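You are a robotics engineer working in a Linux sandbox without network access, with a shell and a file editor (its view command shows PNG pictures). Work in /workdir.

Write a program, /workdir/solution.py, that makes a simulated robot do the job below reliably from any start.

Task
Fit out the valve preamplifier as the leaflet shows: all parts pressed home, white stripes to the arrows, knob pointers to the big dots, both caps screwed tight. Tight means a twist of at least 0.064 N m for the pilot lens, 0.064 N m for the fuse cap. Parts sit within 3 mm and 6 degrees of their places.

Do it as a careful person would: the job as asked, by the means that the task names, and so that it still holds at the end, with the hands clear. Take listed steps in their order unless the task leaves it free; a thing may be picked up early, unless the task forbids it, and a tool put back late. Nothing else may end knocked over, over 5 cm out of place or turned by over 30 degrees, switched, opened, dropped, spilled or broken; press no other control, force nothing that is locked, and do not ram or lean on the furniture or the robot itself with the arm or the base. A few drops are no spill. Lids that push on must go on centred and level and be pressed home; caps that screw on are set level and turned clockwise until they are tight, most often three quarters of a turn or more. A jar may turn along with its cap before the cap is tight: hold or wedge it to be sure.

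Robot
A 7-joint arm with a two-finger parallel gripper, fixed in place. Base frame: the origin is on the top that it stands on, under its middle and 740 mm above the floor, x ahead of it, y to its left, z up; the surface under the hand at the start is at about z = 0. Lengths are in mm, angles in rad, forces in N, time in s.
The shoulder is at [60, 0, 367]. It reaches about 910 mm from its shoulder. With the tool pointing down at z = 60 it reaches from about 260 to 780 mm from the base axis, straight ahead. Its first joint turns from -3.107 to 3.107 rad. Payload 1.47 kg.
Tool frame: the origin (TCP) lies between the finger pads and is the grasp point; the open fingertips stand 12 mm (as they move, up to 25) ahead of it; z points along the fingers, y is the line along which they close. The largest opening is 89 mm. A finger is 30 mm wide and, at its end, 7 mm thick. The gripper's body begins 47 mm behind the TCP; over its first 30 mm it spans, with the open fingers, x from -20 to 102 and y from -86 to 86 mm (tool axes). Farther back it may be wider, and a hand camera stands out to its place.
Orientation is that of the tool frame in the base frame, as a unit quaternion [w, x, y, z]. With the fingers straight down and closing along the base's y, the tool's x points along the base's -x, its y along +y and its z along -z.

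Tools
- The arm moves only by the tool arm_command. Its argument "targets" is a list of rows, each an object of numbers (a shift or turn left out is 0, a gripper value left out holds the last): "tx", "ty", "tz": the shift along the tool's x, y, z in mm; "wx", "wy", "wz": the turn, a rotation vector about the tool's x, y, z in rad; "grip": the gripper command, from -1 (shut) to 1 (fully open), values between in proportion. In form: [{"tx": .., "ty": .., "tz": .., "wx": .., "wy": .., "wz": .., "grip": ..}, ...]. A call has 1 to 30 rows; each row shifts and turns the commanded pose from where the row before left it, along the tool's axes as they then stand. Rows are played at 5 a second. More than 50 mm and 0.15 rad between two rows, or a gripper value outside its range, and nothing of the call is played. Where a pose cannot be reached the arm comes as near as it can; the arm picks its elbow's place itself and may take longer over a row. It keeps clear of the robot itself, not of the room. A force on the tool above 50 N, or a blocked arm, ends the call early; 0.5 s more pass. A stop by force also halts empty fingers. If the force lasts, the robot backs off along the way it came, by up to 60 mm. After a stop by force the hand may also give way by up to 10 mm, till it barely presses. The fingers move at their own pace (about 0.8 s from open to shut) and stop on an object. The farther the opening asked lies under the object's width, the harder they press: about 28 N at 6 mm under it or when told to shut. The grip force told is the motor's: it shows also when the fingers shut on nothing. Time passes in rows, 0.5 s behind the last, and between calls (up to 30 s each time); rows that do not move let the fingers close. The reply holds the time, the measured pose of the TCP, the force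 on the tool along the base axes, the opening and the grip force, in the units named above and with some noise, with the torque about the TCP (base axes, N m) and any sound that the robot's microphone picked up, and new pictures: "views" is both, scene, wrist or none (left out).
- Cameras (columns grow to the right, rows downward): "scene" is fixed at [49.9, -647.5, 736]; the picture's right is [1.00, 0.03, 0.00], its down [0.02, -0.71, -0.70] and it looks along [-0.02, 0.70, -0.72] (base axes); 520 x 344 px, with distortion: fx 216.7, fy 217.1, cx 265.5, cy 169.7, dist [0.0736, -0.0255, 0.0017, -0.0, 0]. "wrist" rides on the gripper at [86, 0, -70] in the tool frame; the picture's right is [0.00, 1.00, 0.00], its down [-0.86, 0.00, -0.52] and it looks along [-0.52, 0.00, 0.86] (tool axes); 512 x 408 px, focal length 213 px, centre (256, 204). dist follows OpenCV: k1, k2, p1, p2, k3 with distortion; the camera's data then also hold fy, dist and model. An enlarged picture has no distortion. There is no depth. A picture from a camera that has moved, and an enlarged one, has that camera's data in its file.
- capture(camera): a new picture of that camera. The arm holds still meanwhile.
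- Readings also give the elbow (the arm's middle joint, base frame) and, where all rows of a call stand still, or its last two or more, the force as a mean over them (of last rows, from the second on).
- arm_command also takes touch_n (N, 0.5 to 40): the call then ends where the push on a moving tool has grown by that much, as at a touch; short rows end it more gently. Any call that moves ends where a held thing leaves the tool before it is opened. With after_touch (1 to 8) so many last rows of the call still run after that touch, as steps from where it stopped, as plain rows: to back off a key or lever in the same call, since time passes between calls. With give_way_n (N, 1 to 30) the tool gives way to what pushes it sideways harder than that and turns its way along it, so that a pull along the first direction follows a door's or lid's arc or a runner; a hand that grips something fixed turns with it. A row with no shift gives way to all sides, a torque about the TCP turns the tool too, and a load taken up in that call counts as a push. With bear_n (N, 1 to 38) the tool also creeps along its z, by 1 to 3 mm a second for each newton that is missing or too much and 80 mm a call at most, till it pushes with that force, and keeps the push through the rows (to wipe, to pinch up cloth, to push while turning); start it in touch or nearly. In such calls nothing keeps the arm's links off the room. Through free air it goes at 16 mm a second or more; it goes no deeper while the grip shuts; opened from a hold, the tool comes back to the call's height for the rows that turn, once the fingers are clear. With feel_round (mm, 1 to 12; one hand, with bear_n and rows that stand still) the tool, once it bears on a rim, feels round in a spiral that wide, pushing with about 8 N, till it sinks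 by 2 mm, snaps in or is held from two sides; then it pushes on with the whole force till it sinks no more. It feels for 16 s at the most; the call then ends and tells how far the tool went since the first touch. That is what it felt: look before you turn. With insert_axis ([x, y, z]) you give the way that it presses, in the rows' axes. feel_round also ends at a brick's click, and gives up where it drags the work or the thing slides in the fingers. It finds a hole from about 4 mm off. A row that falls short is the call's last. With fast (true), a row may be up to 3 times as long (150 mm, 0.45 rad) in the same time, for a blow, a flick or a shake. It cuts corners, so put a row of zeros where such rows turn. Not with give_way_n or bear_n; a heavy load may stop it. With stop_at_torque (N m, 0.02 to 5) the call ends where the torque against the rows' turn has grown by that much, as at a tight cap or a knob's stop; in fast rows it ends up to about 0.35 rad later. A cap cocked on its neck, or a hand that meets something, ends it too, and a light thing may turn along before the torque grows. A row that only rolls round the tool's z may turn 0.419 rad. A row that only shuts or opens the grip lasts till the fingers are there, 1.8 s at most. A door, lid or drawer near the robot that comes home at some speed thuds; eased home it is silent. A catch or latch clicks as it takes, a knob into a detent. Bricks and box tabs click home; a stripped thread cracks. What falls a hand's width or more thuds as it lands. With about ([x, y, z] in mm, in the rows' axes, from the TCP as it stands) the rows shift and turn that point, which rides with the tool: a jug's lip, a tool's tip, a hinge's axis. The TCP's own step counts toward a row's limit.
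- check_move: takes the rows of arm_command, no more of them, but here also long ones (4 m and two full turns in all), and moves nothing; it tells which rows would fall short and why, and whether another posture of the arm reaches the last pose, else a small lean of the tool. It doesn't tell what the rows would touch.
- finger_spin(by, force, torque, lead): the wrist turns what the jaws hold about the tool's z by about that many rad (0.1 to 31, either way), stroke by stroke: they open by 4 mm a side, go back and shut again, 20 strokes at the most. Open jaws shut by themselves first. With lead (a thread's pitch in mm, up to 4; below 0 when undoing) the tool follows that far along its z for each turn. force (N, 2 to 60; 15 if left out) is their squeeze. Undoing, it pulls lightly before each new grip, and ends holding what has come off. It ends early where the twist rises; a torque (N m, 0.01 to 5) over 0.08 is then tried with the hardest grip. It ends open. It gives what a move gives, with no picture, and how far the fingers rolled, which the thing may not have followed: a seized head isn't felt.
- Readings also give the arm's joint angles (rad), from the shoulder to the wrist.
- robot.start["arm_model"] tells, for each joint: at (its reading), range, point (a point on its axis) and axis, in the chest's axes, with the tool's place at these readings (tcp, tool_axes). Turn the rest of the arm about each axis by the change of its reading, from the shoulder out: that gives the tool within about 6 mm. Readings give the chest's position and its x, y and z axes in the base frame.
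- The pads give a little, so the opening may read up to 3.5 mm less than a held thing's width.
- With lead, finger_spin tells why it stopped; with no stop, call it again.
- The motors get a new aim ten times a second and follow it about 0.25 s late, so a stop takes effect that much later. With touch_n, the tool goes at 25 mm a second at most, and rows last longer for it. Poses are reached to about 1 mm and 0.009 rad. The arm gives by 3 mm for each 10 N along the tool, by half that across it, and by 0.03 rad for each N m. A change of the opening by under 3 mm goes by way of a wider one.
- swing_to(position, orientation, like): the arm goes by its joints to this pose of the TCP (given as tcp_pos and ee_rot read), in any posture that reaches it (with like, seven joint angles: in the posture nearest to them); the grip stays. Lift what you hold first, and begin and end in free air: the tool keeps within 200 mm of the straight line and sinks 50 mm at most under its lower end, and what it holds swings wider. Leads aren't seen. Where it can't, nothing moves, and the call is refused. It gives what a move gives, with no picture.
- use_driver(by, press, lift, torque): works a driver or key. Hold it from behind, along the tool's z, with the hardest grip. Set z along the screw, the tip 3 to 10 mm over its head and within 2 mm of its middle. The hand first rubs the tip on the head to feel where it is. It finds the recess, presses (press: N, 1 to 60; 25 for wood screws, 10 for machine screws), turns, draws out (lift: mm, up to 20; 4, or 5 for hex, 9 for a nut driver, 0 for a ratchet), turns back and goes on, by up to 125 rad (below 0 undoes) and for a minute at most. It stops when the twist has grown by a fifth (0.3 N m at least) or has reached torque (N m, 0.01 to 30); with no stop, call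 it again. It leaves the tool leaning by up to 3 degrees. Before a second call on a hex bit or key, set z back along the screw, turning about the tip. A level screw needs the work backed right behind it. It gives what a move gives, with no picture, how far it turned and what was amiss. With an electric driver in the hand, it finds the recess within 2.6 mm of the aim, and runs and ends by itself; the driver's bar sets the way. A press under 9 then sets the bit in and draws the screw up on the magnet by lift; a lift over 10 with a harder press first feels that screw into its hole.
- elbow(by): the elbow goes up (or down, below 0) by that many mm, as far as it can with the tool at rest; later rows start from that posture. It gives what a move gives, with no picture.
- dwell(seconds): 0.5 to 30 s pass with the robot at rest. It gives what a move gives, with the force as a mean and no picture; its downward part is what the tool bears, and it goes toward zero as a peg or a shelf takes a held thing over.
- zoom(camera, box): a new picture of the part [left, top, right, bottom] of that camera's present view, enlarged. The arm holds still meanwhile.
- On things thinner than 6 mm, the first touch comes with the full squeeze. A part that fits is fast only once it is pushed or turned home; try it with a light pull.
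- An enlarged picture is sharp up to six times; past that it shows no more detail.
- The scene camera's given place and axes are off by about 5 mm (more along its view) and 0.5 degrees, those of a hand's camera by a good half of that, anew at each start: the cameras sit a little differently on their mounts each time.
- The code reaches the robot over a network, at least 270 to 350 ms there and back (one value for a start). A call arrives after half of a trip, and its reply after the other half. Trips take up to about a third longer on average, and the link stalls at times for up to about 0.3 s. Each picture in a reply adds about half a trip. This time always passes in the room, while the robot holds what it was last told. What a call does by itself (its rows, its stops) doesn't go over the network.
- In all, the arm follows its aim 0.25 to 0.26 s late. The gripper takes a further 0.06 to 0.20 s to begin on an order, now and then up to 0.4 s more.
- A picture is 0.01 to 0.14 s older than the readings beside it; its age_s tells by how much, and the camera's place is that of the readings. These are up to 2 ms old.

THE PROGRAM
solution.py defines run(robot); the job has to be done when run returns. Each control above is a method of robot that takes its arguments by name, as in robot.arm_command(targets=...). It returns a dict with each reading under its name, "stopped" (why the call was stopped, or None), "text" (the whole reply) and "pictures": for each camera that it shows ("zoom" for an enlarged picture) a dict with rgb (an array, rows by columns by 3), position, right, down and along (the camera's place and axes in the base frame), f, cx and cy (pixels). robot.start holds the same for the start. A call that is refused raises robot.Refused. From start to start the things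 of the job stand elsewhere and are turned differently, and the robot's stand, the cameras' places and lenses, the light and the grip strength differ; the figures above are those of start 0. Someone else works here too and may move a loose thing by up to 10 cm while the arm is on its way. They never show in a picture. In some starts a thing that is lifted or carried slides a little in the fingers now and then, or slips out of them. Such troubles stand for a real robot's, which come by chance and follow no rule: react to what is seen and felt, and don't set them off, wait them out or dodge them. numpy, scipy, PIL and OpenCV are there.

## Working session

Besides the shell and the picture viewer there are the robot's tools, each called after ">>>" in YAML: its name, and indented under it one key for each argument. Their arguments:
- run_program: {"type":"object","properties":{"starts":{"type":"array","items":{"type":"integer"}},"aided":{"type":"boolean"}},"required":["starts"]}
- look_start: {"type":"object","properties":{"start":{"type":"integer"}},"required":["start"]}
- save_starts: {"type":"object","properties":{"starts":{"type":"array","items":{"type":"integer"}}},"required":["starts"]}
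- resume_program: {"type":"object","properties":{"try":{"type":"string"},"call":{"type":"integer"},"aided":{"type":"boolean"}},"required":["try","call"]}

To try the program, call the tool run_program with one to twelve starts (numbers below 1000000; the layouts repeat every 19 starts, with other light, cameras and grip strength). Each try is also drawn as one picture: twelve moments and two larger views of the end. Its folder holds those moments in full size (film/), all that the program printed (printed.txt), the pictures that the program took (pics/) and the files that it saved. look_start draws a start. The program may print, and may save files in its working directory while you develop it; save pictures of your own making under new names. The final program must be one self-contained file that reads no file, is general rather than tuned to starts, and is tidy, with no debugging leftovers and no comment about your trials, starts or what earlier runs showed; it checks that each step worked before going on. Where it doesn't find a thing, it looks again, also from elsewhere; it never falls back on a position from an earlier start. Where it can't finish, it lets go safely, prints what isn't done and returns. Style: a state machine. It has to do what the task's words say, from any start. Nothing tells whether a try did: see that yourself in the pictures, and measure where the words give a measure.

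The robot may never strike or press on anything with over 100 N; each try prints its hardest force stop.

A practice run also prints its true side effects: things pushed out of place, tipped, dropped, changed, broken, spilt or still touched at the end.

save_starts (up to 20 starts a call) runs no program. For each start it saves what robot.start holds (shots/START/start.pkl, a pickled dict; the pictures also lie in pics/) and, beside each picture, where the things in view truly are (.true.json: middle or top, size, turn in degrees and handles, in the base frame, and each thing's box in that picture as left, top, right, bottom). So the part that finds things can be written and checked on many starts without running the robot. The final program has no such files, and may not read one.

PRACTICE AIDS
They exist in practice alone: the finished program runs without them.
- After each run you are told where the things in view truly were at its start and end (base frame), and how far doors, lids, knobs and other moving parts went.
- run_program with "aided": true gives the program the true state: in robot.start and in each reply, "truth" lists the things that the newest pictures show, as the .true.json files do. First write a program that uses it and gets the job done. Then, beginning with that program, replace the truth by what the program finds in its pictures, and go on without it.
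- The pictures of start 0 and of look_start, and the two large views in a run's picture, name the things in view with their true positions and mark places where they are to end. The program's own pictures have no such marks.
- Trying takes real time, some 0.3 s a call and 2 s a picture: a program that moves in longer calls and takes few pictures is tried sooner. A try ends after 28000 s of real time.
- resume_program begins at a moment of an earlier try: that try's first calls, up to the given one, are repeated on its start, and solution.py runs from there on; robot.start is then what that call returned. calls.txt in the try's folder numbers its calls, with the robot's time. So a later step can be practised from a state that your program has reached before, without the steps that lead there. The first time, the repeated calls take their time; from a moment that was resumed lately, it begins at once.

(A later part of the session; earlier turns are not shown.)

View /workdir/tmp/wrist0.png

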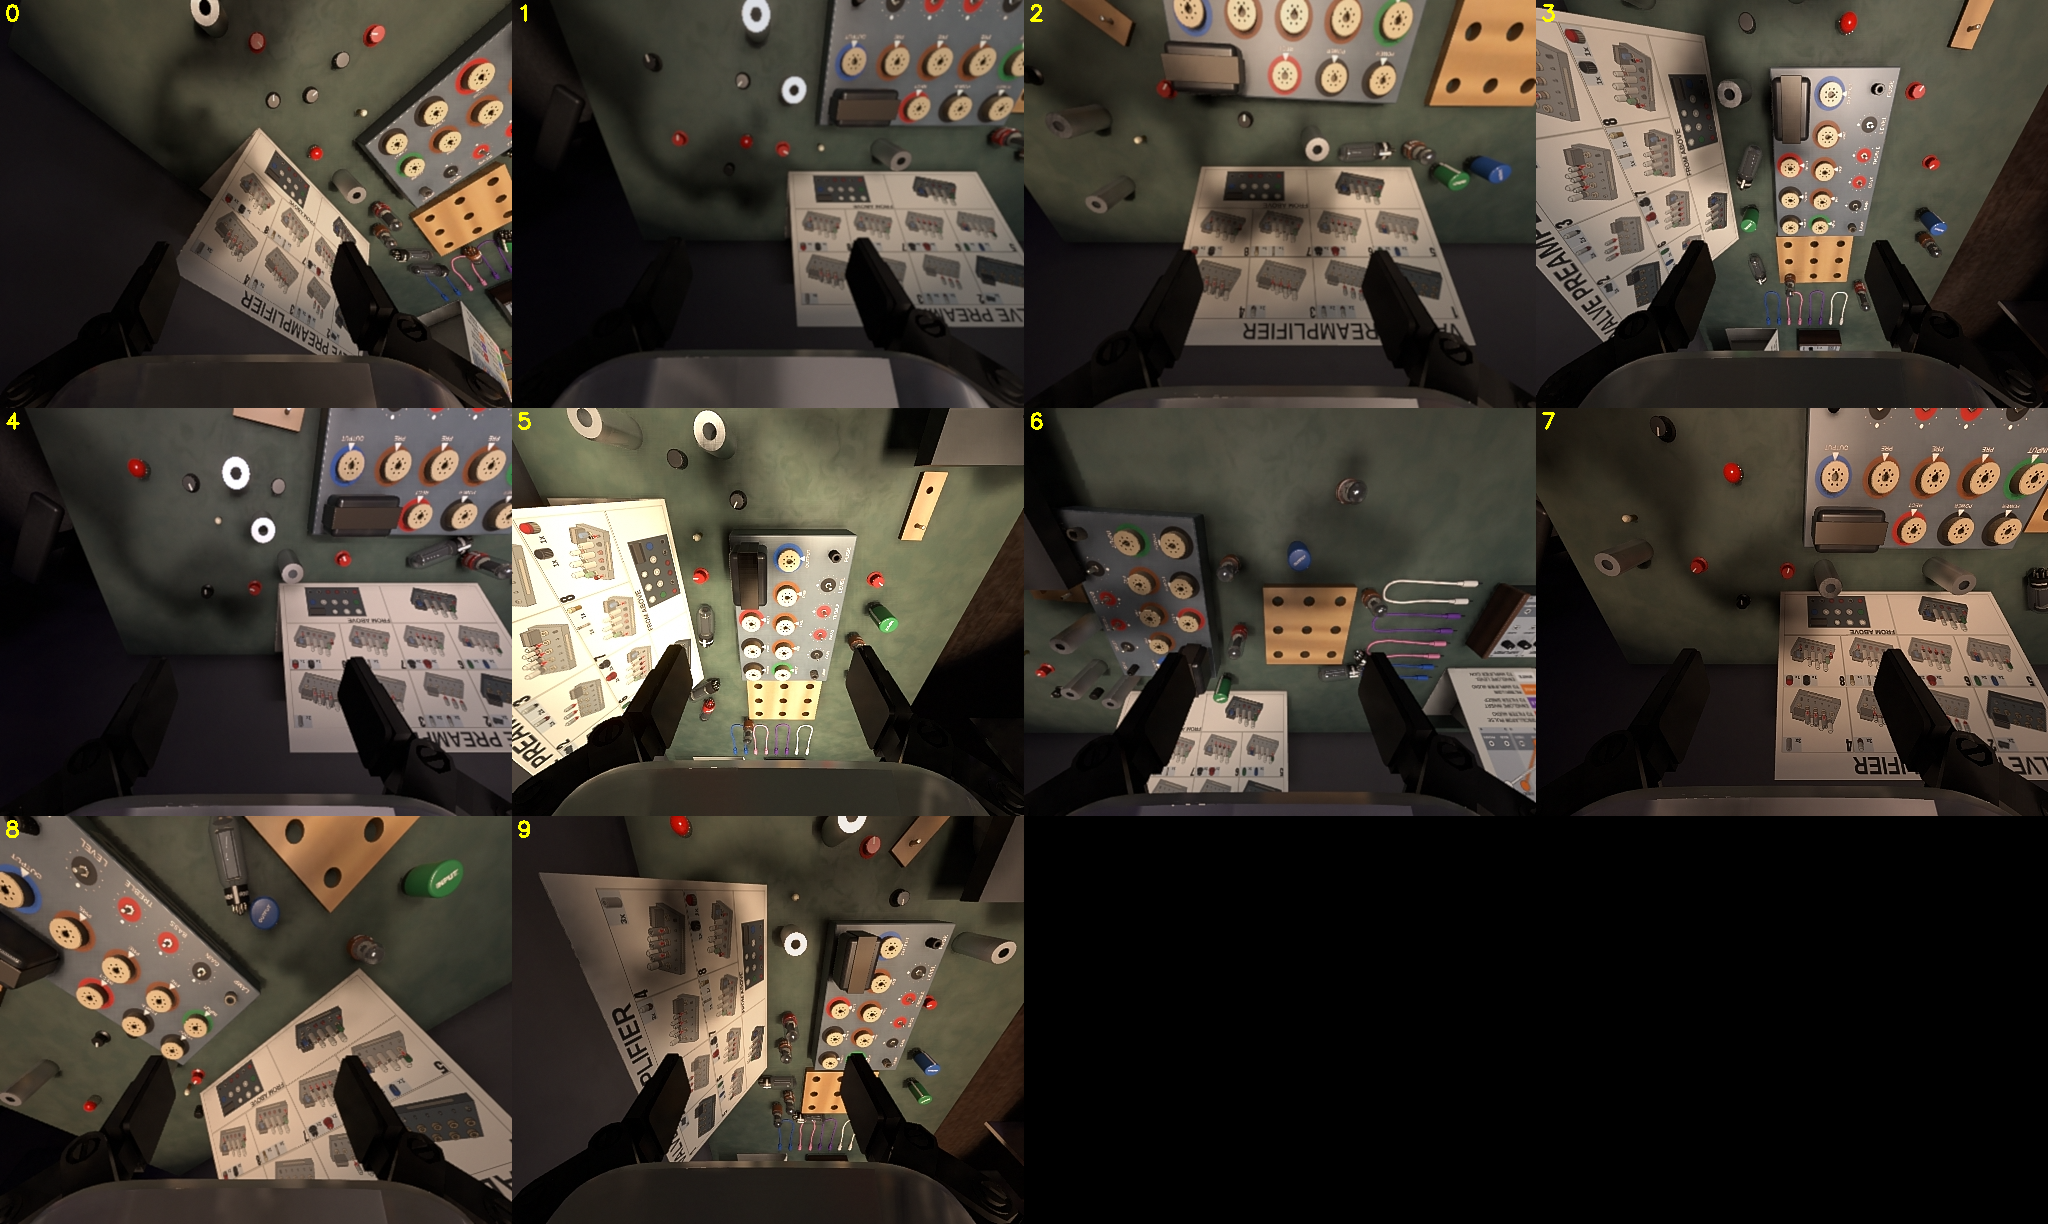

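View /workdir/tmp/scene0.png

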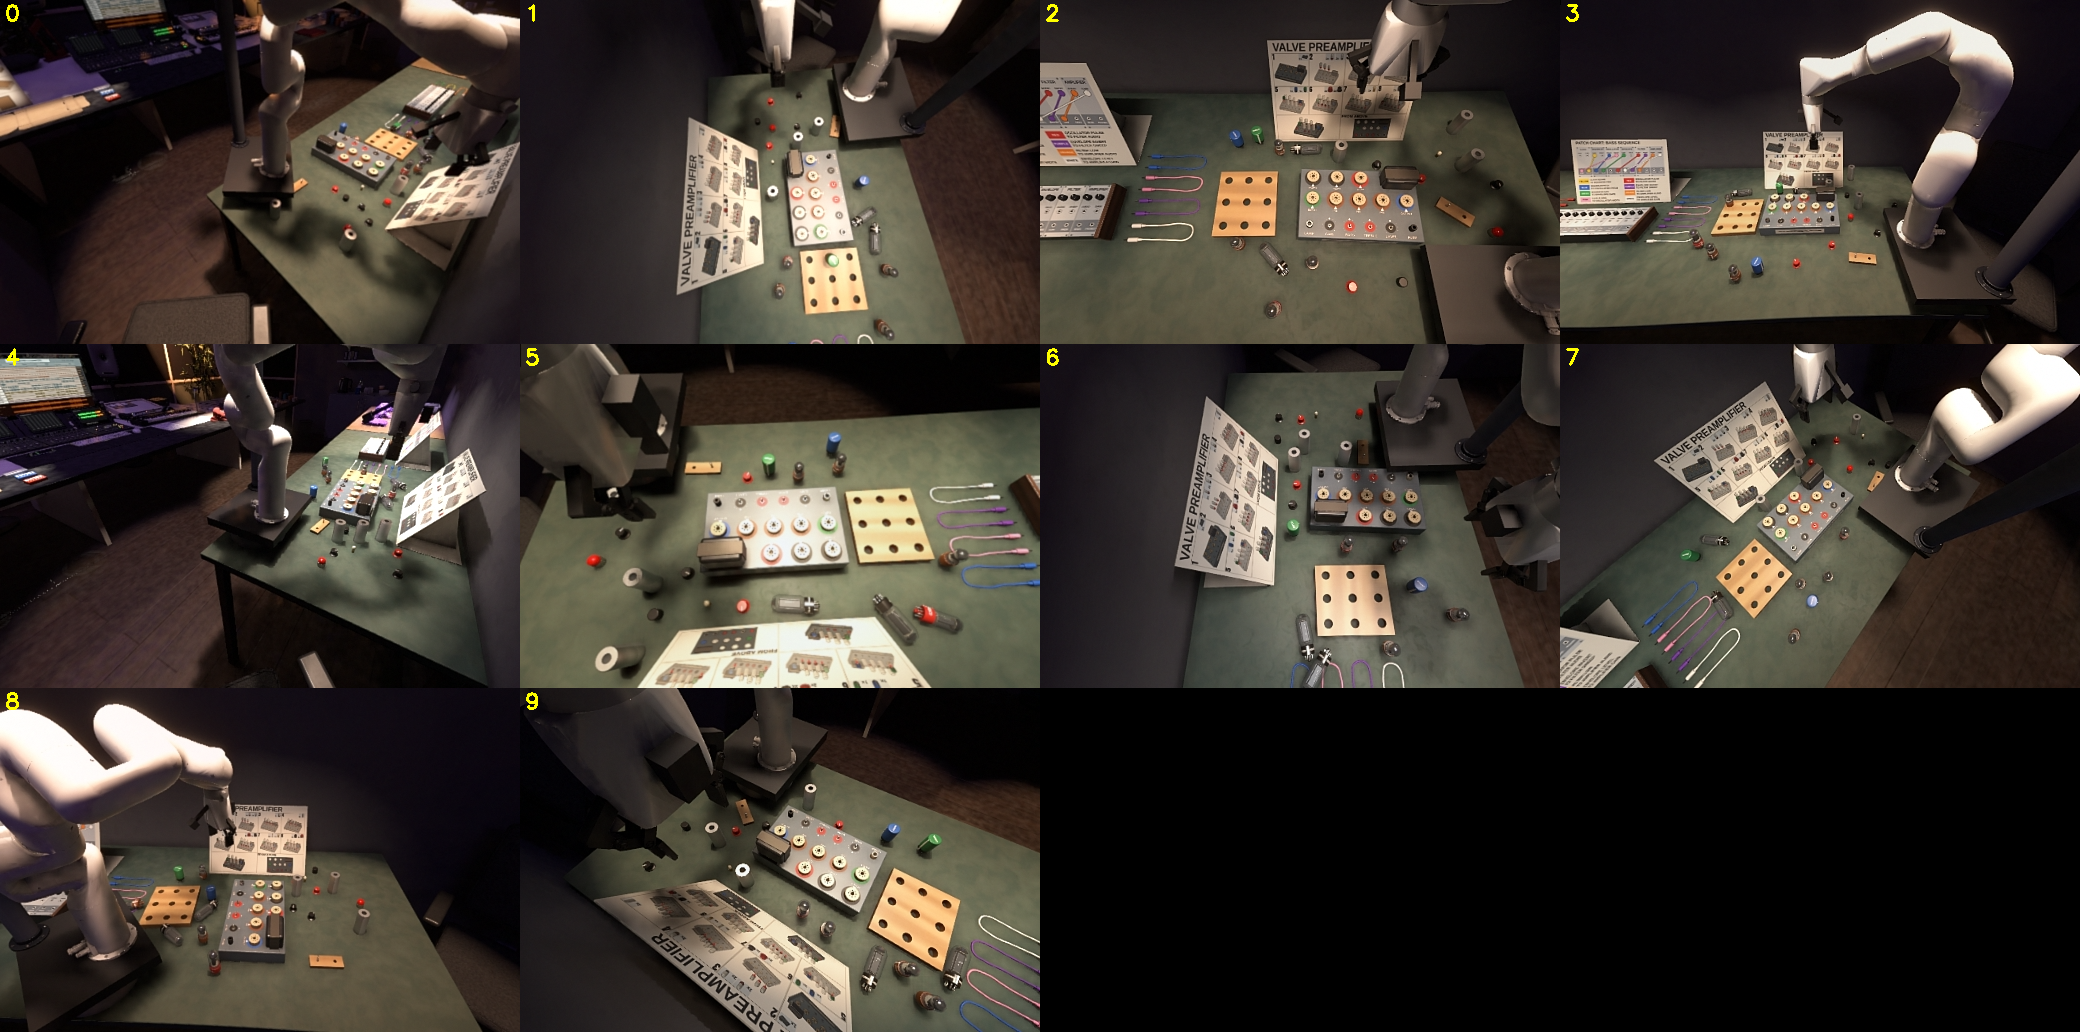

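```bash
cd /workdir; cat > solution.py <<'E'
import numpy as np
from scipy.spatial.transform import Rotation as Rot
def run(robot):
    print(robot.start.keys())
    for t in robot.start.get('truth',[]): print(t)
    r=robot.zoom(camera='wrist',box=[150,150,460,350])
    print(r['text'], r['pictures']['zoom']['rgb'].shape, {k:v for k,v in r['pictures']['zoom'].items() if k!='rgb'})
    # look at the leaflet
    z=np.array([np.sin(0.9),0,-np.cos(0.9)])
    R=Rot.from_rotvec([0,-0.6,0])*Rot.from_quat([0,1,0,0])
    q=R.as_quat()
    r=robot.swing_to(position=[420,360,260],orientation=[q[3],q[0],q[1],q[2]])
    print(r['text'])
    r=robot.capture(camera='wrist')
    for b in ([100,40,256,164],[256,40,412,164],[100,140,256,264],[256,140,412,264]):
        r=robot.zoom(camera='wrist',box=b)
        print(r['pictures']['zoom']['rgb'].shape)
E
```

```text
(no output)
```

>>> run_program:
  starts: [2]
  aided: true

```text
start 2: the program ran to its end; ended at 5 s after 7 calls; force stops 0; side effects: none; picture: runs/002_start2/film.png
truly, at the start (base frame, mm): preamplifier chassis middle [255.0, 355.0, 56.0], turned -92.0 degrees; cartridge fuse middle [259.0, 93.0, 16.0], turned 53.0 degrees; short glass valve middle [151.0, 684.0, 39.0], turned -158.0 degrees; short glass valve middle [441.0, 584.0, 39.0], turned -23.0 degrees; short glass valve middle [102.0, 485.0, 39.0], turned 177.0 degrees; tall glass valve middle [447.0, 499.0, 19.0], turned -176.0 degrees; tall glass valve middle [112.0, 587.0, 19.0], turned -46.0 degrees; rectifier glass valve middle [-1.0, 579.0, 47.0], turned 149.0 degrees; input transformer middle [485.0, 654.0, 35.0], turned -73.0 degrees; output transformer middle [470.0, 719.0, 35.0], turned -148.0 degrees; valve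 shield middle [422.0, 395.0, 43.0], turned -165.0 degrees; valve shield middle [389.0, 14.0, 43.0], turned -49.0 degrees; valve shield middle [524.0, 9.0, 43.0], turned 132.0 degrees; pointer knob middle [326.0, -69.0, 10.0], turned 81.0 degrees; pointer knob middle [46.0, 383.0, 10.0], turned -14.0 degrees; pointer knob middle [345.0, 148.0, 10.0], turned 49.0 degrees
truly, at the end (base frame, mm): preamplifier chassis middle [255.0, 355.0, 56.0], turned -92.0 degrees; short glass valve middle [151.0, 684.0, 39.0], turned -158.0 degrees; short glass valve middle [441.0, 584.0, 39.0], turned -23.0 degrees; short glass valve middle [102.0, 485.0, 39.0], turned 177.0 degrees; tall glass valve middle [447.0, 499.0, 19.0], turned -176.0 degrees; tall glass valve middle [112.0, 587.0, 19.0], turned -46.0 degrees; rectifier glass valve middle [-1.0, 579.0, 47.0], turned 149.0 degrees; input transformer middle [485.0, 654.0, 35.0], turned -73.0 degrees; output transformer middle [470.0, 719.0, 35.0], turned -148.0 degrees; valve shield middle [422.0, 395.0, 43.0], turned -165.0 degrees; valve shield middle [389.0, 14.0, 43.0], turned -49.0 degrees; valve shield middle [524.0, 9.0, 43.0], turned 132.0 degrees; pointer knob middle [326.0, -69.0, 10.0], turned 81.0 degrees; pointer knob middle [46.0, 383.0, 10.0], turned -14.0 degrees; pointer knob middle [345.0, 148.0, 10.0], turned 49.0 degrees; pointer knob middle [393.0, 275.0, 10.0], turned 85.0 degrees
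 valve', 'centre': [441.0, 584.0, 39.0], 'size': [32.0, 32.0, 77.0], 'yaw': -23.0, 'tilt': 0, 'foot_top_z': [0.0, 77.0]}
{'name': 'short glass valve', 'centre': [102.0, 485.0, 39.0], 'size': [32.0, 32.0, 77.0], 'yaw': 177.0, 'tilt': 0, 'foot_top_z': [0.0, 77.0]}
{'name': 'tall glass valve', 'centre': [447.0, 499.0, 19.0], 'size': [37.0, 37.0, 106.0], 'yaw': -176.0, 'tilt': 90, 'foot_top_z': [0.0, 37.0]}
{'name': 'tall glass valve', 'centre': [112.0, 587.0, 19.0], 'size': [37.0, 37.0, 106.0], 'yaw': -46.0, 'tilt': 90, 'foot_top_z': [0.0, 37.0]}
{'name': 'rectifier glass valve', 'centre': [-1.0, 579.0, 47.0], 'size': [32.0, 32.0, 93.0], 'yaw': 149.0, 'tilt': 0, 'foot_top_z': [0.0, 93.0]}
{'name': 'input transformer', 'centre': [485.0, 654.0, 35.0], 'size': [35.0, 35.0, 70.0], 'yaw': -73.0, 'tilt': 0, 'foot_top_z': [0.0, 70.0]}
{'name': 'output transformer', 'centre': [470.0, 719.0, 35.0], 'size': [35.0, 35.0, 70.0], 'yaw': -148.0, 'tilt': 0, 'foot_top_z': [0.0, 70.0]}
{'name': 'valve shield', 'centre': [422.0, 395.0, 43.0], 'size': [40.0, 39.0, 86.0], 'yaw': -165.0, 'tilt': 0, 'foot_top_z': [0.0, 86.0]}
{'name': 'valve shield', 'centre': [389.0, 14.0, 43.0], 'size': [40.0, 39.0, 86.0], 'yaw': -49.0, 'tilt': 0, 'foot_top_z': [0.0, 86.0]}
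{'name': 'valve shield', 'centre': [524.0, 9.0, 43.0], 'size': [40.0, 39.0, 86.0], 'yaw': 132.0, 'tilt': 0, 'foot_top_z': [0.0, 86.0]}
{'name': 'pointer knob', 'centre': [326.0, -69.0, 10.0], 'size': [29.0, 29.0, 20.0], 'yaw': 81.0, 'tilt': 0, 'foot_top_z': [0.0, 20.0]}
{'name': 'pointer knob', 'centre': [46.0, 383.0, 10.0], 'size': [29.0, 29.0, 20.0], 'yaw': -14.0, 'tilt': 0, 'foot_top_z': [0.0, 20.0]}
{'name': 'pointer knob', 'centre': [345.0, 148.0, 10.0], 'size': [29.0, 29.0, 20.0], 'yaw': 49.0, 'tilt': 0, 'foot_top_z': [0.0, 20.0]}
1.65 times; it has an f, cx and cy of its own (408, 512, 3) {'position': array([326.5, 338.7, 412.7]), 'right': array([-1.5e-03,  1.0e+00,  5.0e-04]), 'down': array([0.8564, 0.0011, 0.5164]), 'along': array([ 0.5164,  0.0012, -0.8564]), 'f': 351.9, 'cx': 175.1, 'cy': 128.0, 'age_s': 0.025}
t: 2.4
tcp_pos: [419.5, 360.2, 259.3]
ee_rot: [0.296, 0.0, 0.955, 0.0]
ft_force: [-0.1, -0.6, -0.2]
moment: [0.03, -0.01, 0.01]
width: 88.9
grip_force: 0.1
joint angles: [1.049, 0.052, -0.148, 2.314, -0.925, 0.578, -1.496]
elbow: [98.1, 53.5, 655.4]
chest position: [0.4, 0.1, 367.0]
chest axes: [[1.0, 0.0001, 0.0], [-0.0001, 1.0, 0.0], [0.0, 0.0, 1.0]]
(408, 512, 3)
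(408, 512, 3)
(408, 512, 3)
(408, 512, 3)
```

```bash
cd /workdir; ls -R runs/002_start2; cat runs/002_start2/calls.txt; head -c 3000 runs/002_start2/printed.txt; python3 -c "
import cv2,glob,numpy as np
f=sorted(glob.glob('runs/002_start2/pics/*.png'));print(f)
i=[cv2.imread(x) for x in f[-6:]]
cv2.imwrite('tmp/a.png',np.vstack([np.hstack(i[:3]),np.hstack(i[3:])]))"
```

```text
runs/002_start2:
calls.txt
film
film.png
pics
printed.txt
solution.py

runs/002_start2/film:
00_0s.png
01_0s.png
02_0s.png
03_0s.png
04_0s.png
05_0s.png
06_5s.png
07_5s.png
08_5s.png
09_5s.png
10_5s.png
11_5s.png

runs/002_start2/pics:
000_scene.json
000_scene.png
000_wrist.json
000_wrist.png
001_zoom.json
001_zoom.png
003_wrist.json
003_wrist.png
004_zoom.json
004_zoom.png
005_zoom.json
005_zoom.png
006_zoom.json
006_zoom.png
007_zoom.json
007_zoom.png
1 0.2 s zoom
2 2.4 s swing_to
3 2.7 s capture
4 3.2 s zoom
5 3.6 s zoom
6 4.1 s zoom
7 4.6 s zoom
dict_keys(['stopped', 'text', 't', 'tcp_pos', 'ee_rot', 'ft_force', 'moment', 'width', 'grip_force', 'joint angles', 'elbow', 'chest position', 'chest axes', 'truth', 'pictures', 'arm_model'])
{'name': 'preamplifier chassis', 'centre': [255.0, 355.0, 56.0], 'size': [330.0, 200.0, 111.0], 'yaw': -92.0, 'tilt': 0, 'foot_top_z': [0.0, 111.0]}
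{'name': 'cartridge fuse', 'centre': [259.0, 93.0, 16.0], 'size': [6.0, 6.0, 32.0], 'yaw': 53.0, 'tilt': 0, 'foot_top_z': [0.0, 32.0]}
{'name': 'short glass valve', 'centre': [151.0, 684.0, 39.0], 'size': [32.0, 32.0, 77.0], 'yaw': -158.0, 'tilt': 0, 'foot_top_z': [0.0, 77.0]}
{'name': 'short glass valve', 'centre': [441.0, 584.0, 39.0], 'size': [32.0, 32.0, 77.0], 'yaw': -23.0, 'tilt': 0, 'foot_top_z': [0.0, 77.0]}
{'name': 'short glass valve', 'centre': [102.0, 485.0, 39.0], 'size': [32.0, 32.0, 77.0], 'yaw': 177.0, 'tilt': 0, 'foot_top_z': [0.0, 77.0]}
{'name': 'tall glass valve', 'centre': [447.0, 499.0, 19.0], 'size': [37.0, 37.0, 106.0], 'yaw': -176.0, 'tilt': 90, 'foot_top_z': [0.0, 37.0]}
{'name': 'tall glass valve', 'centre': [112.0, 587.0, 19.0], 'size': [37.0, 37.0, 106.0], 'yaw': -46.0, 'tilt': 90, 'foot_top_z': [0.0, 37.0]}
{'name': 'rectifier glass valve', 'centre': [-1.0, 579.0, 47.0], 'size': [32.0, 32.0, 93.0], 'yaw': 149.0, 'tilt': 0, 'foot_top_z': [0.0, 93.0]}
{'name': 'input transformer', 'centre': [485.0, 654.0, 35.0], 'size': [35.0, 35.0, 70.0], 'yaw': -73.0, 'tilt': 0, 'foot_top_z': [0.0, 70.0]}
{'name': 'output transformer', 'centre': [470.0, 719.0, 35.0], 'size': [35.0, 35.0, 70.0], 'yaw': -148.0, 'tilt': 0, 'foot_top_z': [0.0, 70.0]}
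{'name': 'valve shield', 'centre': [422.0, 395.0, 43.0], 'size': [40.0, 39.0, 86.0], 'yaw': -165.0, 'tilt': 0, 'foot_top_z': [0.0, 86.0]}
{'name': 'valve shield', 'centre': [389.0, 14.0, 43.0], 'size': [40.0, 39.0, 86.0], 'yaw': -49.0, 'tilt': 0, 'foot_top_z': [0.0, 86.0]}
{'name': 'valve shield', 'centre': [524.0, 9.0, 43.0], 'size': [40.0, 39.0, 86.0], 'yaw': 132.0, 'tilt': 0, 'foot_top_z': [0.0, 86.0]}
{'name': 'pointer knob', 'centre': [326.0, -69.0, 10.0], 'size': [29.0, 29.0, 20.0], 'yaw': 81.0, 'tilt': 0, 'foot_top_z': [0.0, 20.0]}
{'name': 'pointer knob', 'centre': [46.0, 383.0, 10.0], 'size': [29.0, 29.0, 20.0], 'yaw': -14.0, 'tilt': 0, 'foot_top_z': [0.0, 20.0]}
{'name': 'pointer knob', 'centre': [345.0, 148.0, 10.0], 'size': [29.0, 29.0, 20.0], 'yaw': 49.0, 'tilt': 0, 'foot_top_z': [0.0, 20.0]}
1.65 times; it has an f, cx and cy of its own (408, 512, 3) {'position': array([326.5, 338.7, 412.7]), 'right': array([-1.5e-03,  1.0e+00,  5.0e-04]), 'down': array([0.8564, 0.0011, 0.5164]), 'along': array([ 0.5164,  0.0012, -0.8564]), 'f': 351.9, 'cx': 175.1, 'cy': 128.0, 'age_s': 0.025}
t: 2.4
tcp_pos: [419.5, 360.2, 259.3]
ee_rot: [0.296, 0.0, 0.955, 0.0]
ft_force: [-0.1, -0.6, -0.2]
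moment: [0.03, -0.01, 0.01]
width: 88.9
grip_force: 0.1
joint angles: [1.049, 0.052, -0.148, 2.314, -0.925, 0.578, -1.496]
elbow: [98.1, 53.5, 655.4]
chest position: [0.4['runs/002_start2/pics/000_scene.png', 'runs/002_start2/pics/000_wrist.png', 'runs/002_start2/pics/001_zoom.png', 'runs/002_start2/pics/003_wrist.png', 'runs/002_start2/pics/004_zoom.png', 'runs/002_start2/pics/005_zoom.png', 'runs/002_start2/pics/006_zoom.png', 'runs/002_start2/pics/007_zoom.png']
```

View /workdir/tmp/a.png

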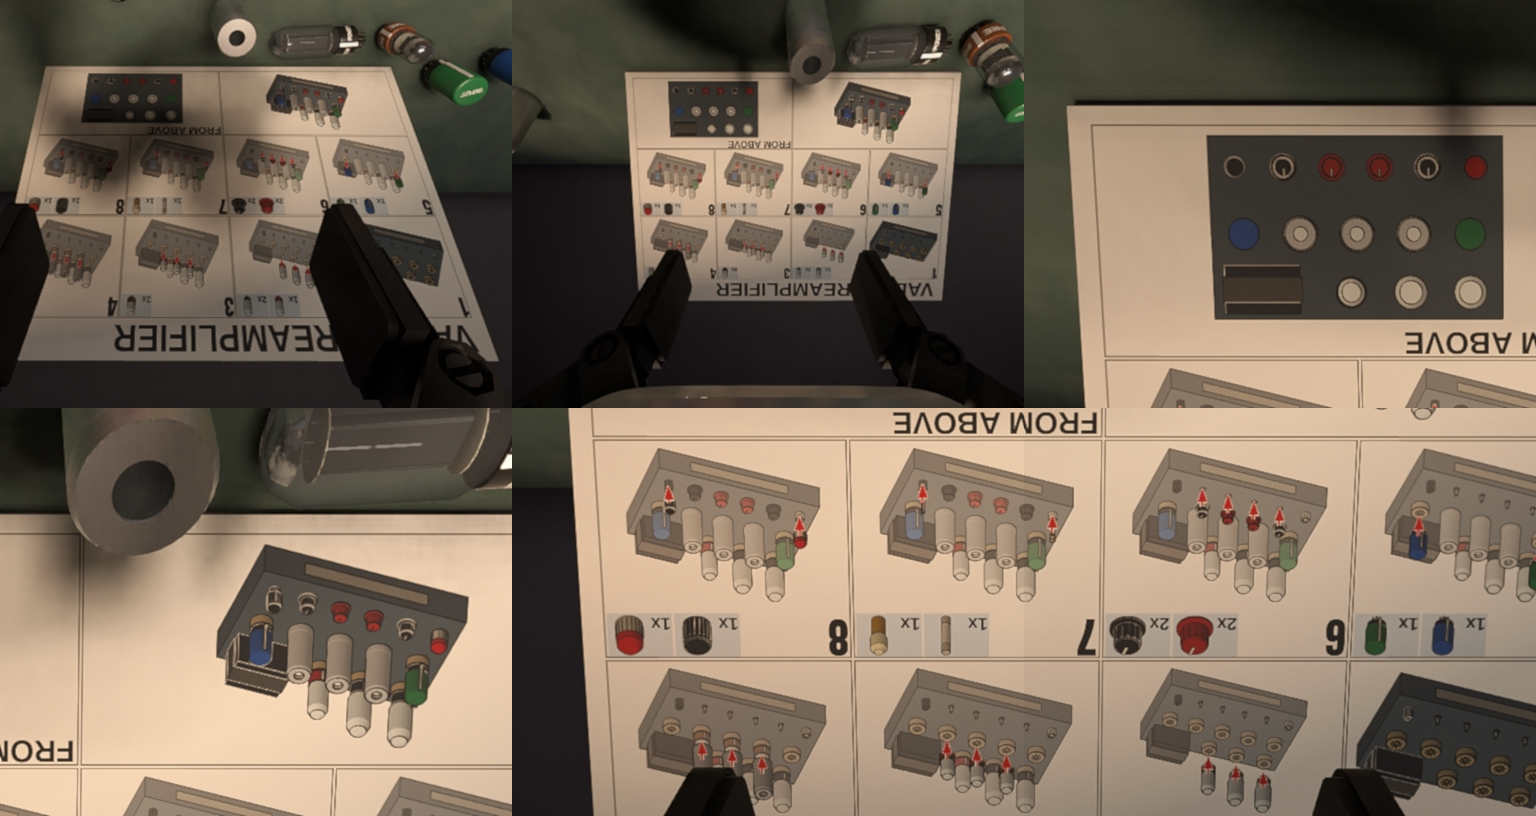

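View /workdir/runs/002_start2/film.png

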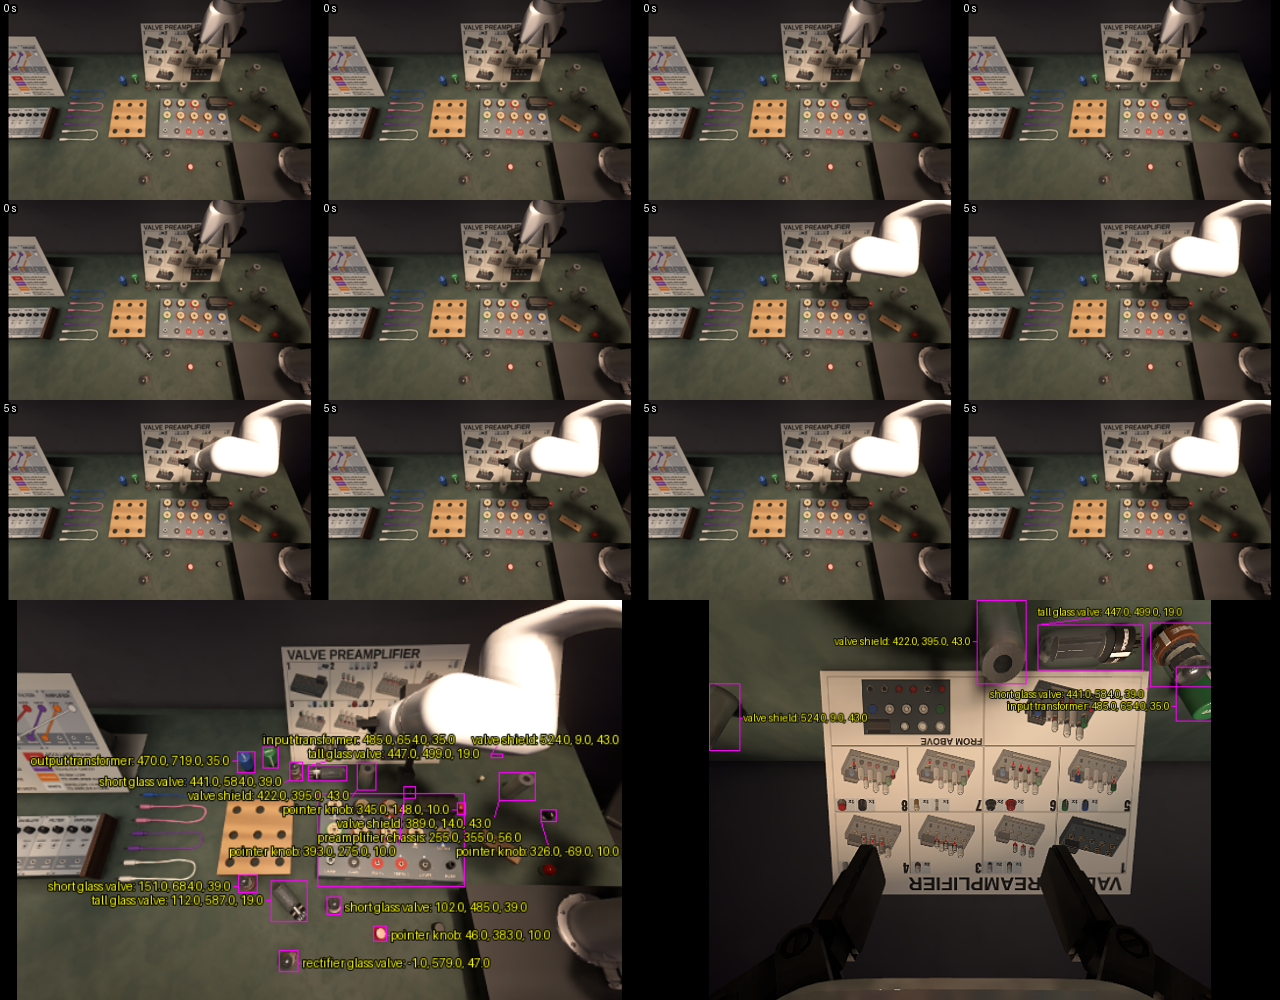

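```bash
cd /workdir; cat > tmp/explib.py <<'E'
import numpy as np
from scipy.spatial.transform import Rotation as Rot
def q2R(q): return Rot.from_quat([q[1],q[2],q[3],q[0]]).as_matrix()
def R2q(R):
    q=Rot.from_matrix(R).as_quat(); return [float(q[3]),float(q[0]),float(q[1]),float(q[2])]
def rv(v): return Rot.from_rotvec(v).as_matrix()
def down(yaw,pitch=0.0):
    # camera looks toward heading yaw; pitch>0 leans the fingers toward the heading
    return rv([0,0,yaw])@rv([0,-pitch,0])@np.diag([-1.,1,-1])
class B:
    def __init__(s,robot):
        s.r=robot; s.last=robot.start
    def pose(s): return np.array(s.last['tcp_pos'],float), q2R(s.last['ee_rot'])
    def rows(s,p1,R1,step=50,astep=0.15,grip=None):
        p0,R0=s.pose(); w=Rot.from_matrix(R0.T@R1).as_rotvec()
        n=int(max(1,np.ceil(np.linalg.norm(p1-p0)/(step*0.98)),np.ceil(np.linalg.norm(w)/(astep*0.98))))
        out=[]
        for i in range(n):
            Ri=R0@rv(w*i/n); t=Ri.T@(p1-p0)/n
            d=dict(tx=float(t[0]),ty=float(t[1]),tz=float(t[2]),wx=float(w[0]/n),wy=float(w[1]/n),wz=float(w[2]/n))
            if grip is not None: d['grip']=grip
            out.append(d)
        return out
    def go(s,p,R,step=50,astep=0.15,grip=None,**k):
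        rows=s.rows(np.array(p,float),R,step,astep,grip)
        for i in range(0,len(rows),30):
            s.last=s.r.arm_command(targets=rows[i:i+30],**k)
        return s.last
    def swing(s,p,R,**k):
        s.last=s.r.swing_to(position=[float(x) for x in p],orientation=R2q(R),**k); return s.last
    def cmd(s,rows,**k):
        s.last=s.r.arm_command(targets=rows,**k); return s.last
    def campose(s,target,dist,yaw,elev,up=0.0):
        # camera at dist from target, line of sight elev rad from straight down; target is up rad above picture centre
        R=down(yaw,elev-0.543+up)
        los=rv([0,0,yaw])@np.array([np.sin(elev),0,-np.cos(elev)])
        return np.array(target)-los*dist-R@np.array([86,0,-70.]),R
    def zoom_at(s,P,half):
        p,R=s.pose(); c=p+R@np.array([86,0,-70.]); A=np.array([[0,1,0],[-.8564,0,-.5164],[-.5164,0,.8564]])@R.T
        v=A@(np.array(P)-c); u=256+213.1*v[0]/v[2]; w=204+213.1*v[1]/v[2]; h=max(34,213.1*half/v[2]); hw=h*512/408
        u=np.clip(u,hw,512-hw); w=np.clip(w,h,408-h)
        return s.r.zoom(camera='wrist',box=[int(u-hw),int(w-h),int(u+hw),int(w+h)])
E
cat > tmp/mk.sh <<'E'
cat tmp/explib.py $1 > solution.py
E
cat > tmp/e1.py <<'E'
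def run(robot):
    b=B(robot)
    def look(P,dist,yaw,elev,half,sw=True):
        p,R=b.campose(P,dist,yaw,elev,0.25)
        try:
            b.swing(p,R)
        except robot.Refused as e:
            print('refused',P,e); return
        print(np.round(p,1),b.last['tcp_pos'],b.last['joint angles'])
        b.zoom_at(P,half)
    look([255,355,50],330,0,0,140)
    for y in (265,355,445):
        for x in (215,295):
            b.zoom_at([x,y,50],55)
    look([255,355,50],380,0,0.7,150)
    for y in (225,310,400,490):
        b.zoom_at([195,y,55],45)
E
sh tmp/mk.sh tmp/e1.py
cat > tmp/m.py <<'E'
import cv2,glob,numpy as np,sys
# m.py dir cols first last [scale]
d=sys.argv[1]; cols=int(sys.argv[2]); a=int(sys.argv[3]); b=int(sys.argv[4]); sc=float(sys.argv[5]) if len(sys.argv)>5 else 1
f=[x for x in sorted(glob.glob(d+'/pics/*.png')) if a<=int(x.split('/')[-1].split('_')[0])<=b]
ims=[]
for x in f:
    i=cv2.imread(x); o=np.zeros((408,512,3),np.uint8); k=min(1,512/i.shape[1],408/i.shape[0]); i=cv2.resize(i,None,fx=k,fy=k) if k<1 else i
    o[:i.shape[0],:i.shape[1]]=i[:408,:512]; o=cv2.resize(o,None,fx=sc,fy=sc,interpolation=cv2.INTER_AREA); cv2.putText(o,x.split('/')[-1][:-4],(3,14),0,0.5,(0,255,255),1); ims.append(o)
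while len(ims)%cols: ims.append(ims[0]*0)
cv2.imwrite('tmp/a.png',np.vstack([np.hstack(ims[i:i+cols]) for i in range(0,len(ims),cols)])); print(len(f))
E
```

```text
(no output)
```

>>> run_program:
  starts: [2]

```text
start 2: the program ran to its end; ended at 10 s after 14 calls; force stops 0; side effects: none; picture: runs/003_start2/film.png
truly, at the start (base frame, mm): preamplifier chassis middle [255.0, 355.0, 56.0], turned -92.0 degrees; cartridge fuse middle [259.0, 93.0, 16.0], turned 53.0 degrees; short glass valve middle [151.0, 684.0, 39.0], turned -158.0 degrees; short glass valve middle [441.0, 584.0, 39.0], turned -23.0 degrees; short glass valve middle [102.0, 485.0, 39.0], turned 177.0 degrees; tall glass valve middle [447.0, 499.0, 19.0], turned -176.0 degrees; tall glass valve middle [112.0, 587.0, 19.0], turned -46.0 degrees; rectifier glass valve middle [-1.0, 579.0, 47.0], turned 149.0 degrees; input transformer middle [485.0, 654.0, 35.0], turned -73.0 degrees; output transformer middle [470.0, 719.0, 35.0], turned -148.0 degrees; valve shield middle [422.0, 395.0, 43.0], turned -165.0 degrees; valve shield middle [389.0, 14.0, 43.0], turned -49.0 degrees; valve shield middle [524.0, 9.0, 43.0], turned 132.0 degrees; pointer knob middle [326.0, -69.0, 10.0], turned 81.0 degrees; pointer knob middle [46.0, 383.0, 10.0], turned -14.0 degrees; pointer knob middle [345.0, 148.0, 10.0], turned 49.0 degrees
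truly, at the end (base frame, mm): preamplifier chassis middle [255.0, 355.0, 56.0], turned -92.0 degrees; cartridge fuse middle [259.0, 93.0, 16.0], turned 53.0 degrees; short glass valve middle [151.0, 684.0, 39.0], turned -158.0 degrees; short glass valve middle [441.0, 584.0, 39.0], turned -23.0 degrees; short glass valve middle [102.0, 485.0, 39.0], turned 177.0 degrees; tall glass valve middle [447.0, 499.0, 19.0], turned -176.0 degrees; tall glass valve middle [112.0, 587.0, 19.0], turned -46.0 degrees; rectifier glass valve middle [-1.0, 579.0, 47.0], turned 149.0 degrees; input transformer middle [485.0, 654.0, 35.0], turned -73.0 degrees; output transformer middle [470.0, 719.0, 35.0], turned -148.0 degrees; valve shield middle [422.0, 395.0, 43.0], turned -165.0 degrees; valve shield middle [389.0, 14.0, 43.0], turned -49.0 degrees; valve shield middle [524.0, 9.0, 43.0], turned 132.0 degrees; pointer knob middle [326.0, -69.0, 10.0], turned 81.0 degrees; pointer knob middle [46.0, 383.0, 10.0], turned -14.0 degrees; pointer knob middle [345.0, 148.0, 10.0], turned 49.0 degrees
[317.1 355.  288.1] [317.2, 355.4, 288.4] [0.661, 0.087, 0.183, 2.035, 0.211, 1.225, -2.388]
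[116.9 355.  310.4] [117.7, 354.8, 310.2] [0.719, -0.532, 0.845, 2.489, -0.028, 0.997, -1.628]
```

```bash
cd /workdir; python3 tmp/m.py runs/003_start2 4 1 99
```

```text
12
```

View /workdir/tmp/a.png

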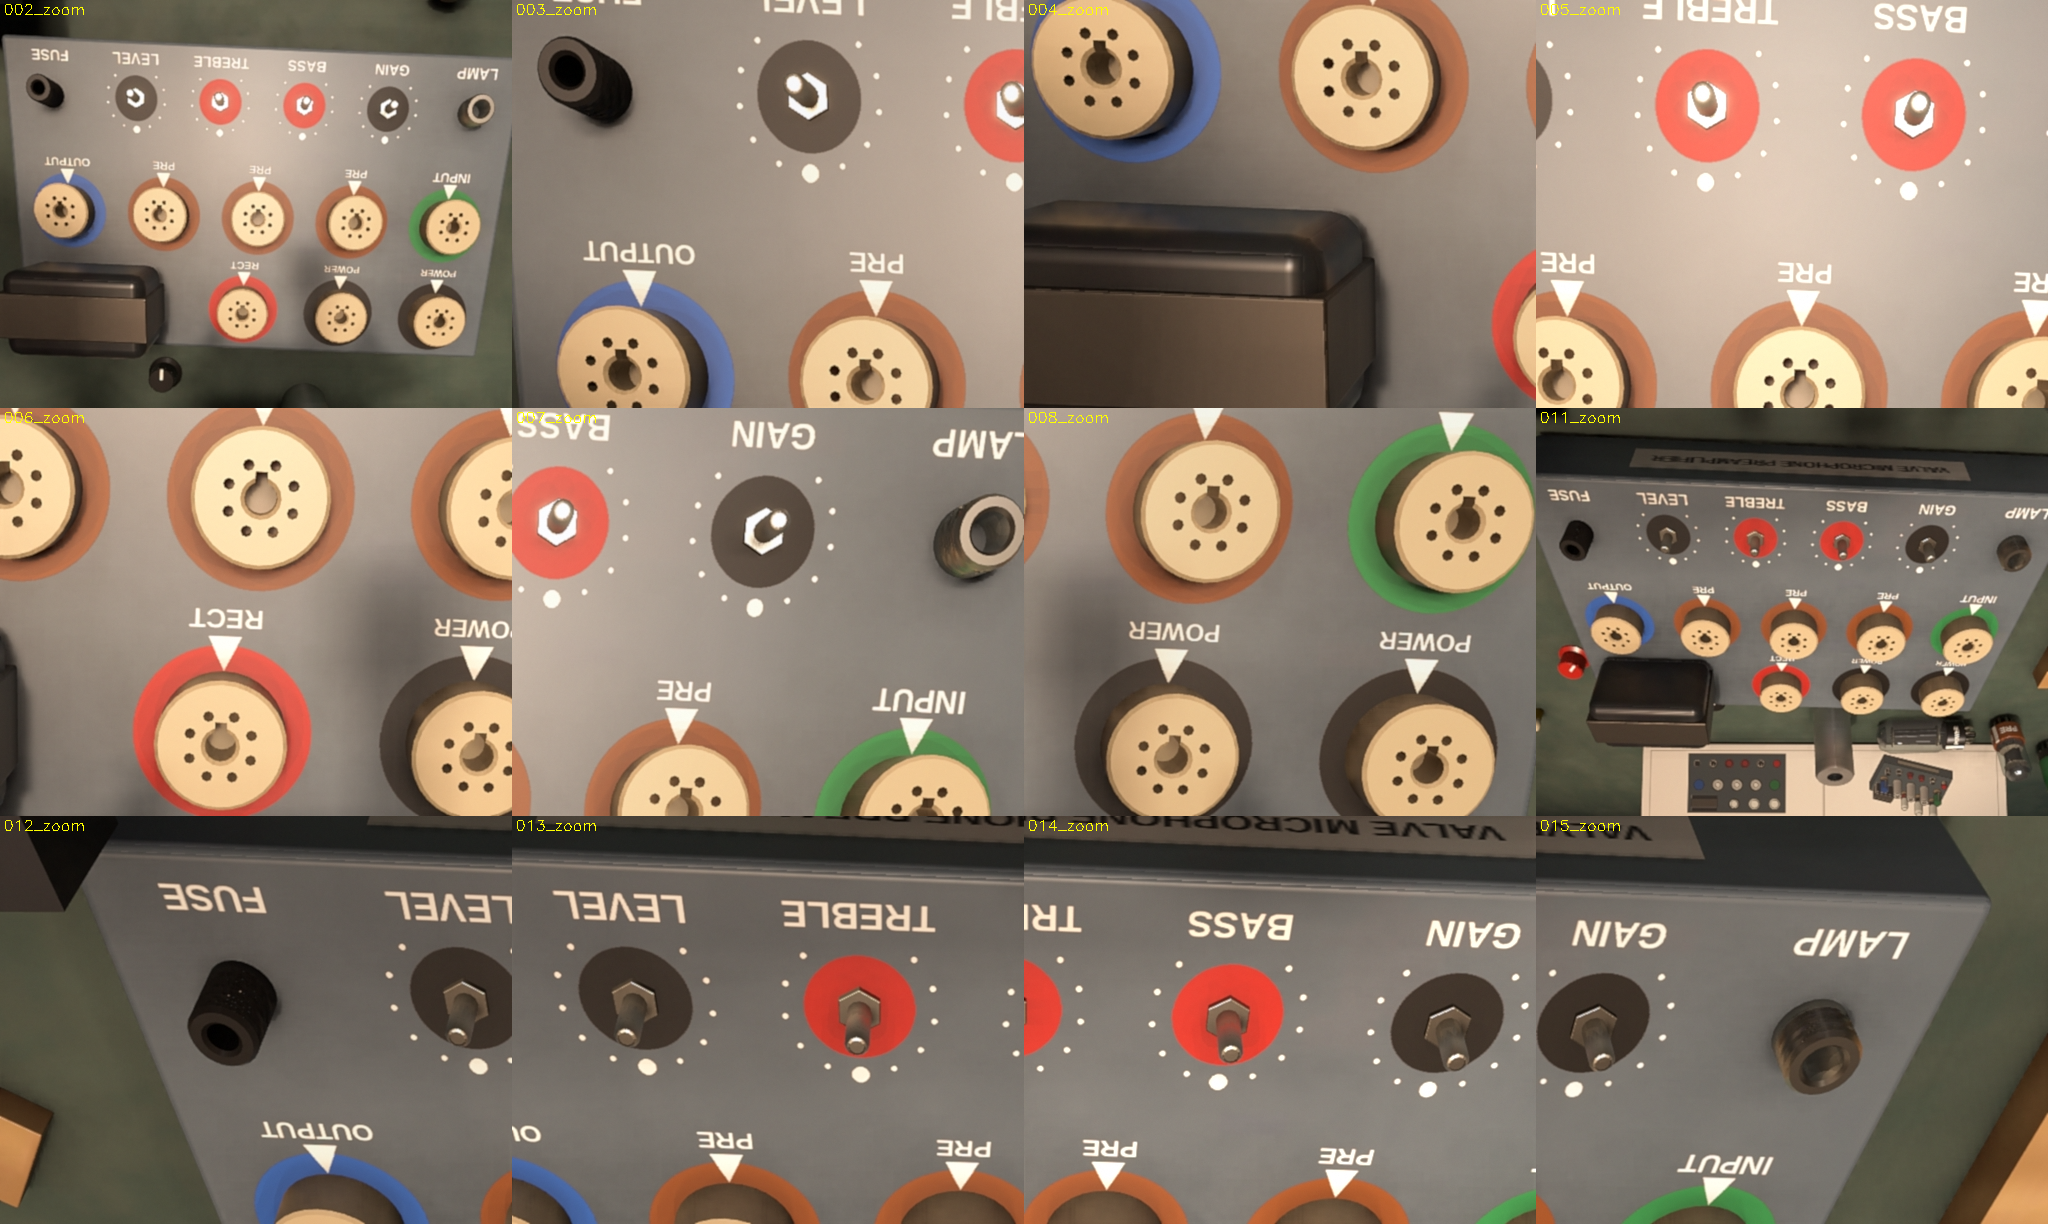

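```bash
cd /workdir; cat > tmp/e1.py <<'E'
def run(robot):
    b=B(robot)
    def look(P,dist,yaw,elev,half,up=0.25):
        p,R=b.campose(P,dist,yaw,elev,up)
        try:
            b.swing(p,R)
        except robot.Refused as e:
            print('refused',P,e); return
        b.zoom_at(P,half)
    r=np.radians
    look([151,684,40],300,r(-158+180),0.9,50,0.0)
    look([102,485,40],300,r(90),0.0,35)
    look([112,587,20],300,r(90),0.0,62)
    look([112,587,20],300,r(60),0.7,62)
    look([-1,579,47],300,r(90),0.9,55,0)
    look([-1,579,47],300,r(90),0.0,40,0.2)
    look([478,686,35],330,r(60),0.9,65,0)
    look([447,499,19],300,r(10),0.3,62)
    look([389,14,43],300,r(0),0.9,55,0)
    look([326,-69,10],250,r(0),0.8,25,0)
    look([345,148,10],250,r(0),0.0,25)
    look([259,93,16],270,r(0),0.6,55)
    look([330,0,10],400,r(0),0.0,220)
    look([46,383,10],250,r(90),0.8,25,0)
    look([255,600,10],400,r(70),0.1,100)
    look([102,485,40],300,r(120),0.9,50,0)
E
sh tmp/mk.sh tmp/e1.py
```

```text
(no output)
```

>>> run_program:
  starts: [2]
  aided: true

```text
start 2: the program ran to its end; ended at 43 s after 28 calls; force stops 0; side effects: none; picture: runs/004_start2/film.png
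truly, at the start (base frame, mm): preamplifier chassis middle [255.0, 355.0, 56.0], turned -92.0 degrees; cartridge fuse middle [259.0, 93.0, 16.0], turned 53.0 degrees; short glass valve middle [151.0, 684.0, 39.0], turned -158.0 degrees; short glass valve middle [441.0, 584.0, 39.0], turned -23.0 degrees; short glass valve middle [102.0, 485.0, 39.0], turned 177.0 degrees; tall glass valve middle [447.0, 499.0, 19.0], turned -176.0 degrees; tall glass valve middle [112.0, 587.0, 19.0], turned -46.0 degrees; rectifier glass valve middle [-1.0, 579.0, 47.0], turned 149.0 degrees; input transformer middle [485.0, 654.0, 35.0], turned -73.0 degrees; output transformer middle [470.0, 719.0, 35.0], turned -148.0 degrees; valve shield middle [422.0, 395.0, 43.0], turned -165.0 degrees; valve shield middle [389.0, 14.0, 43.0], turned -49.0 degrees; valve shield middle [524.0, 9.0, 43.0], turned 132.0 degrees; pointer knob middle [326.0, -69.0, 10.0], turned 81.0 degrees; pointer knob middle [46.0, 383.0, 10.0], turned -14.0 degrees; pointer knob middle [345.0, 148.0, 10.0], turned 49.0 degrees
truly, at the end (base frame, mm): preamplifier chassis middle [255.0, 355.0, 56.0], turned -92.0 degrees; short glass valve middle [151.0, 684.0, 39.0], turned -158.0 degrees; short glass valve middle [441.0, 584.0, 39.0], turned -23.0 degrees; short glass valve middle [102.0, 485.0, 39.0], turned 177.0 degrees; tall glass valve middle [447.0, 499.0, 19.0], turned -176.0 degrees; tall glass valve middle [112.0, 587.0, 19.0], turned -46.0 degrees; rectifier glass valve middle [-1.0, 579.0, 47.0], turned 149.0 degrees; input transformer middle [485.0, 654.0, 35.0], turned -73.0 degrees; output transformer middle [470.0, 719.0, 35.0], turned -148.0 degrees; valve shield middle [422.0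, 395.0, 43.0], turned -165.0 degrees; valve shield middle [524.0, 9.0, 43.0], turned 132.0 degrees; pointer knob middle [46.0, 383.0, 10.0], turned -14.0 degrees; pointer knob middle [393.0, 275.0, 10.0], turned 85.0 degrees; fuse cap middle [57.0, 255.0, 12.0], turned 26.0 degrees; valve block middle [270.0, 675.0, 10.0], turned -90.0 degrees; leaflet middle [579.0, 390.0, 133.0], turned -90.0 degrees
refused [112, 587, 20] it found no way there; nothing moved
refused [-1, 579, 47] it found no way there; nothing moved
refused [389, 14, 43] it found no way there; nothing moved
refused [255, 600, 10] it found no way there; nothing moved
```

```bash
cd /workdir; python3 tmp/m.py runs/004_start2 4 1 99
```

```text
12
```

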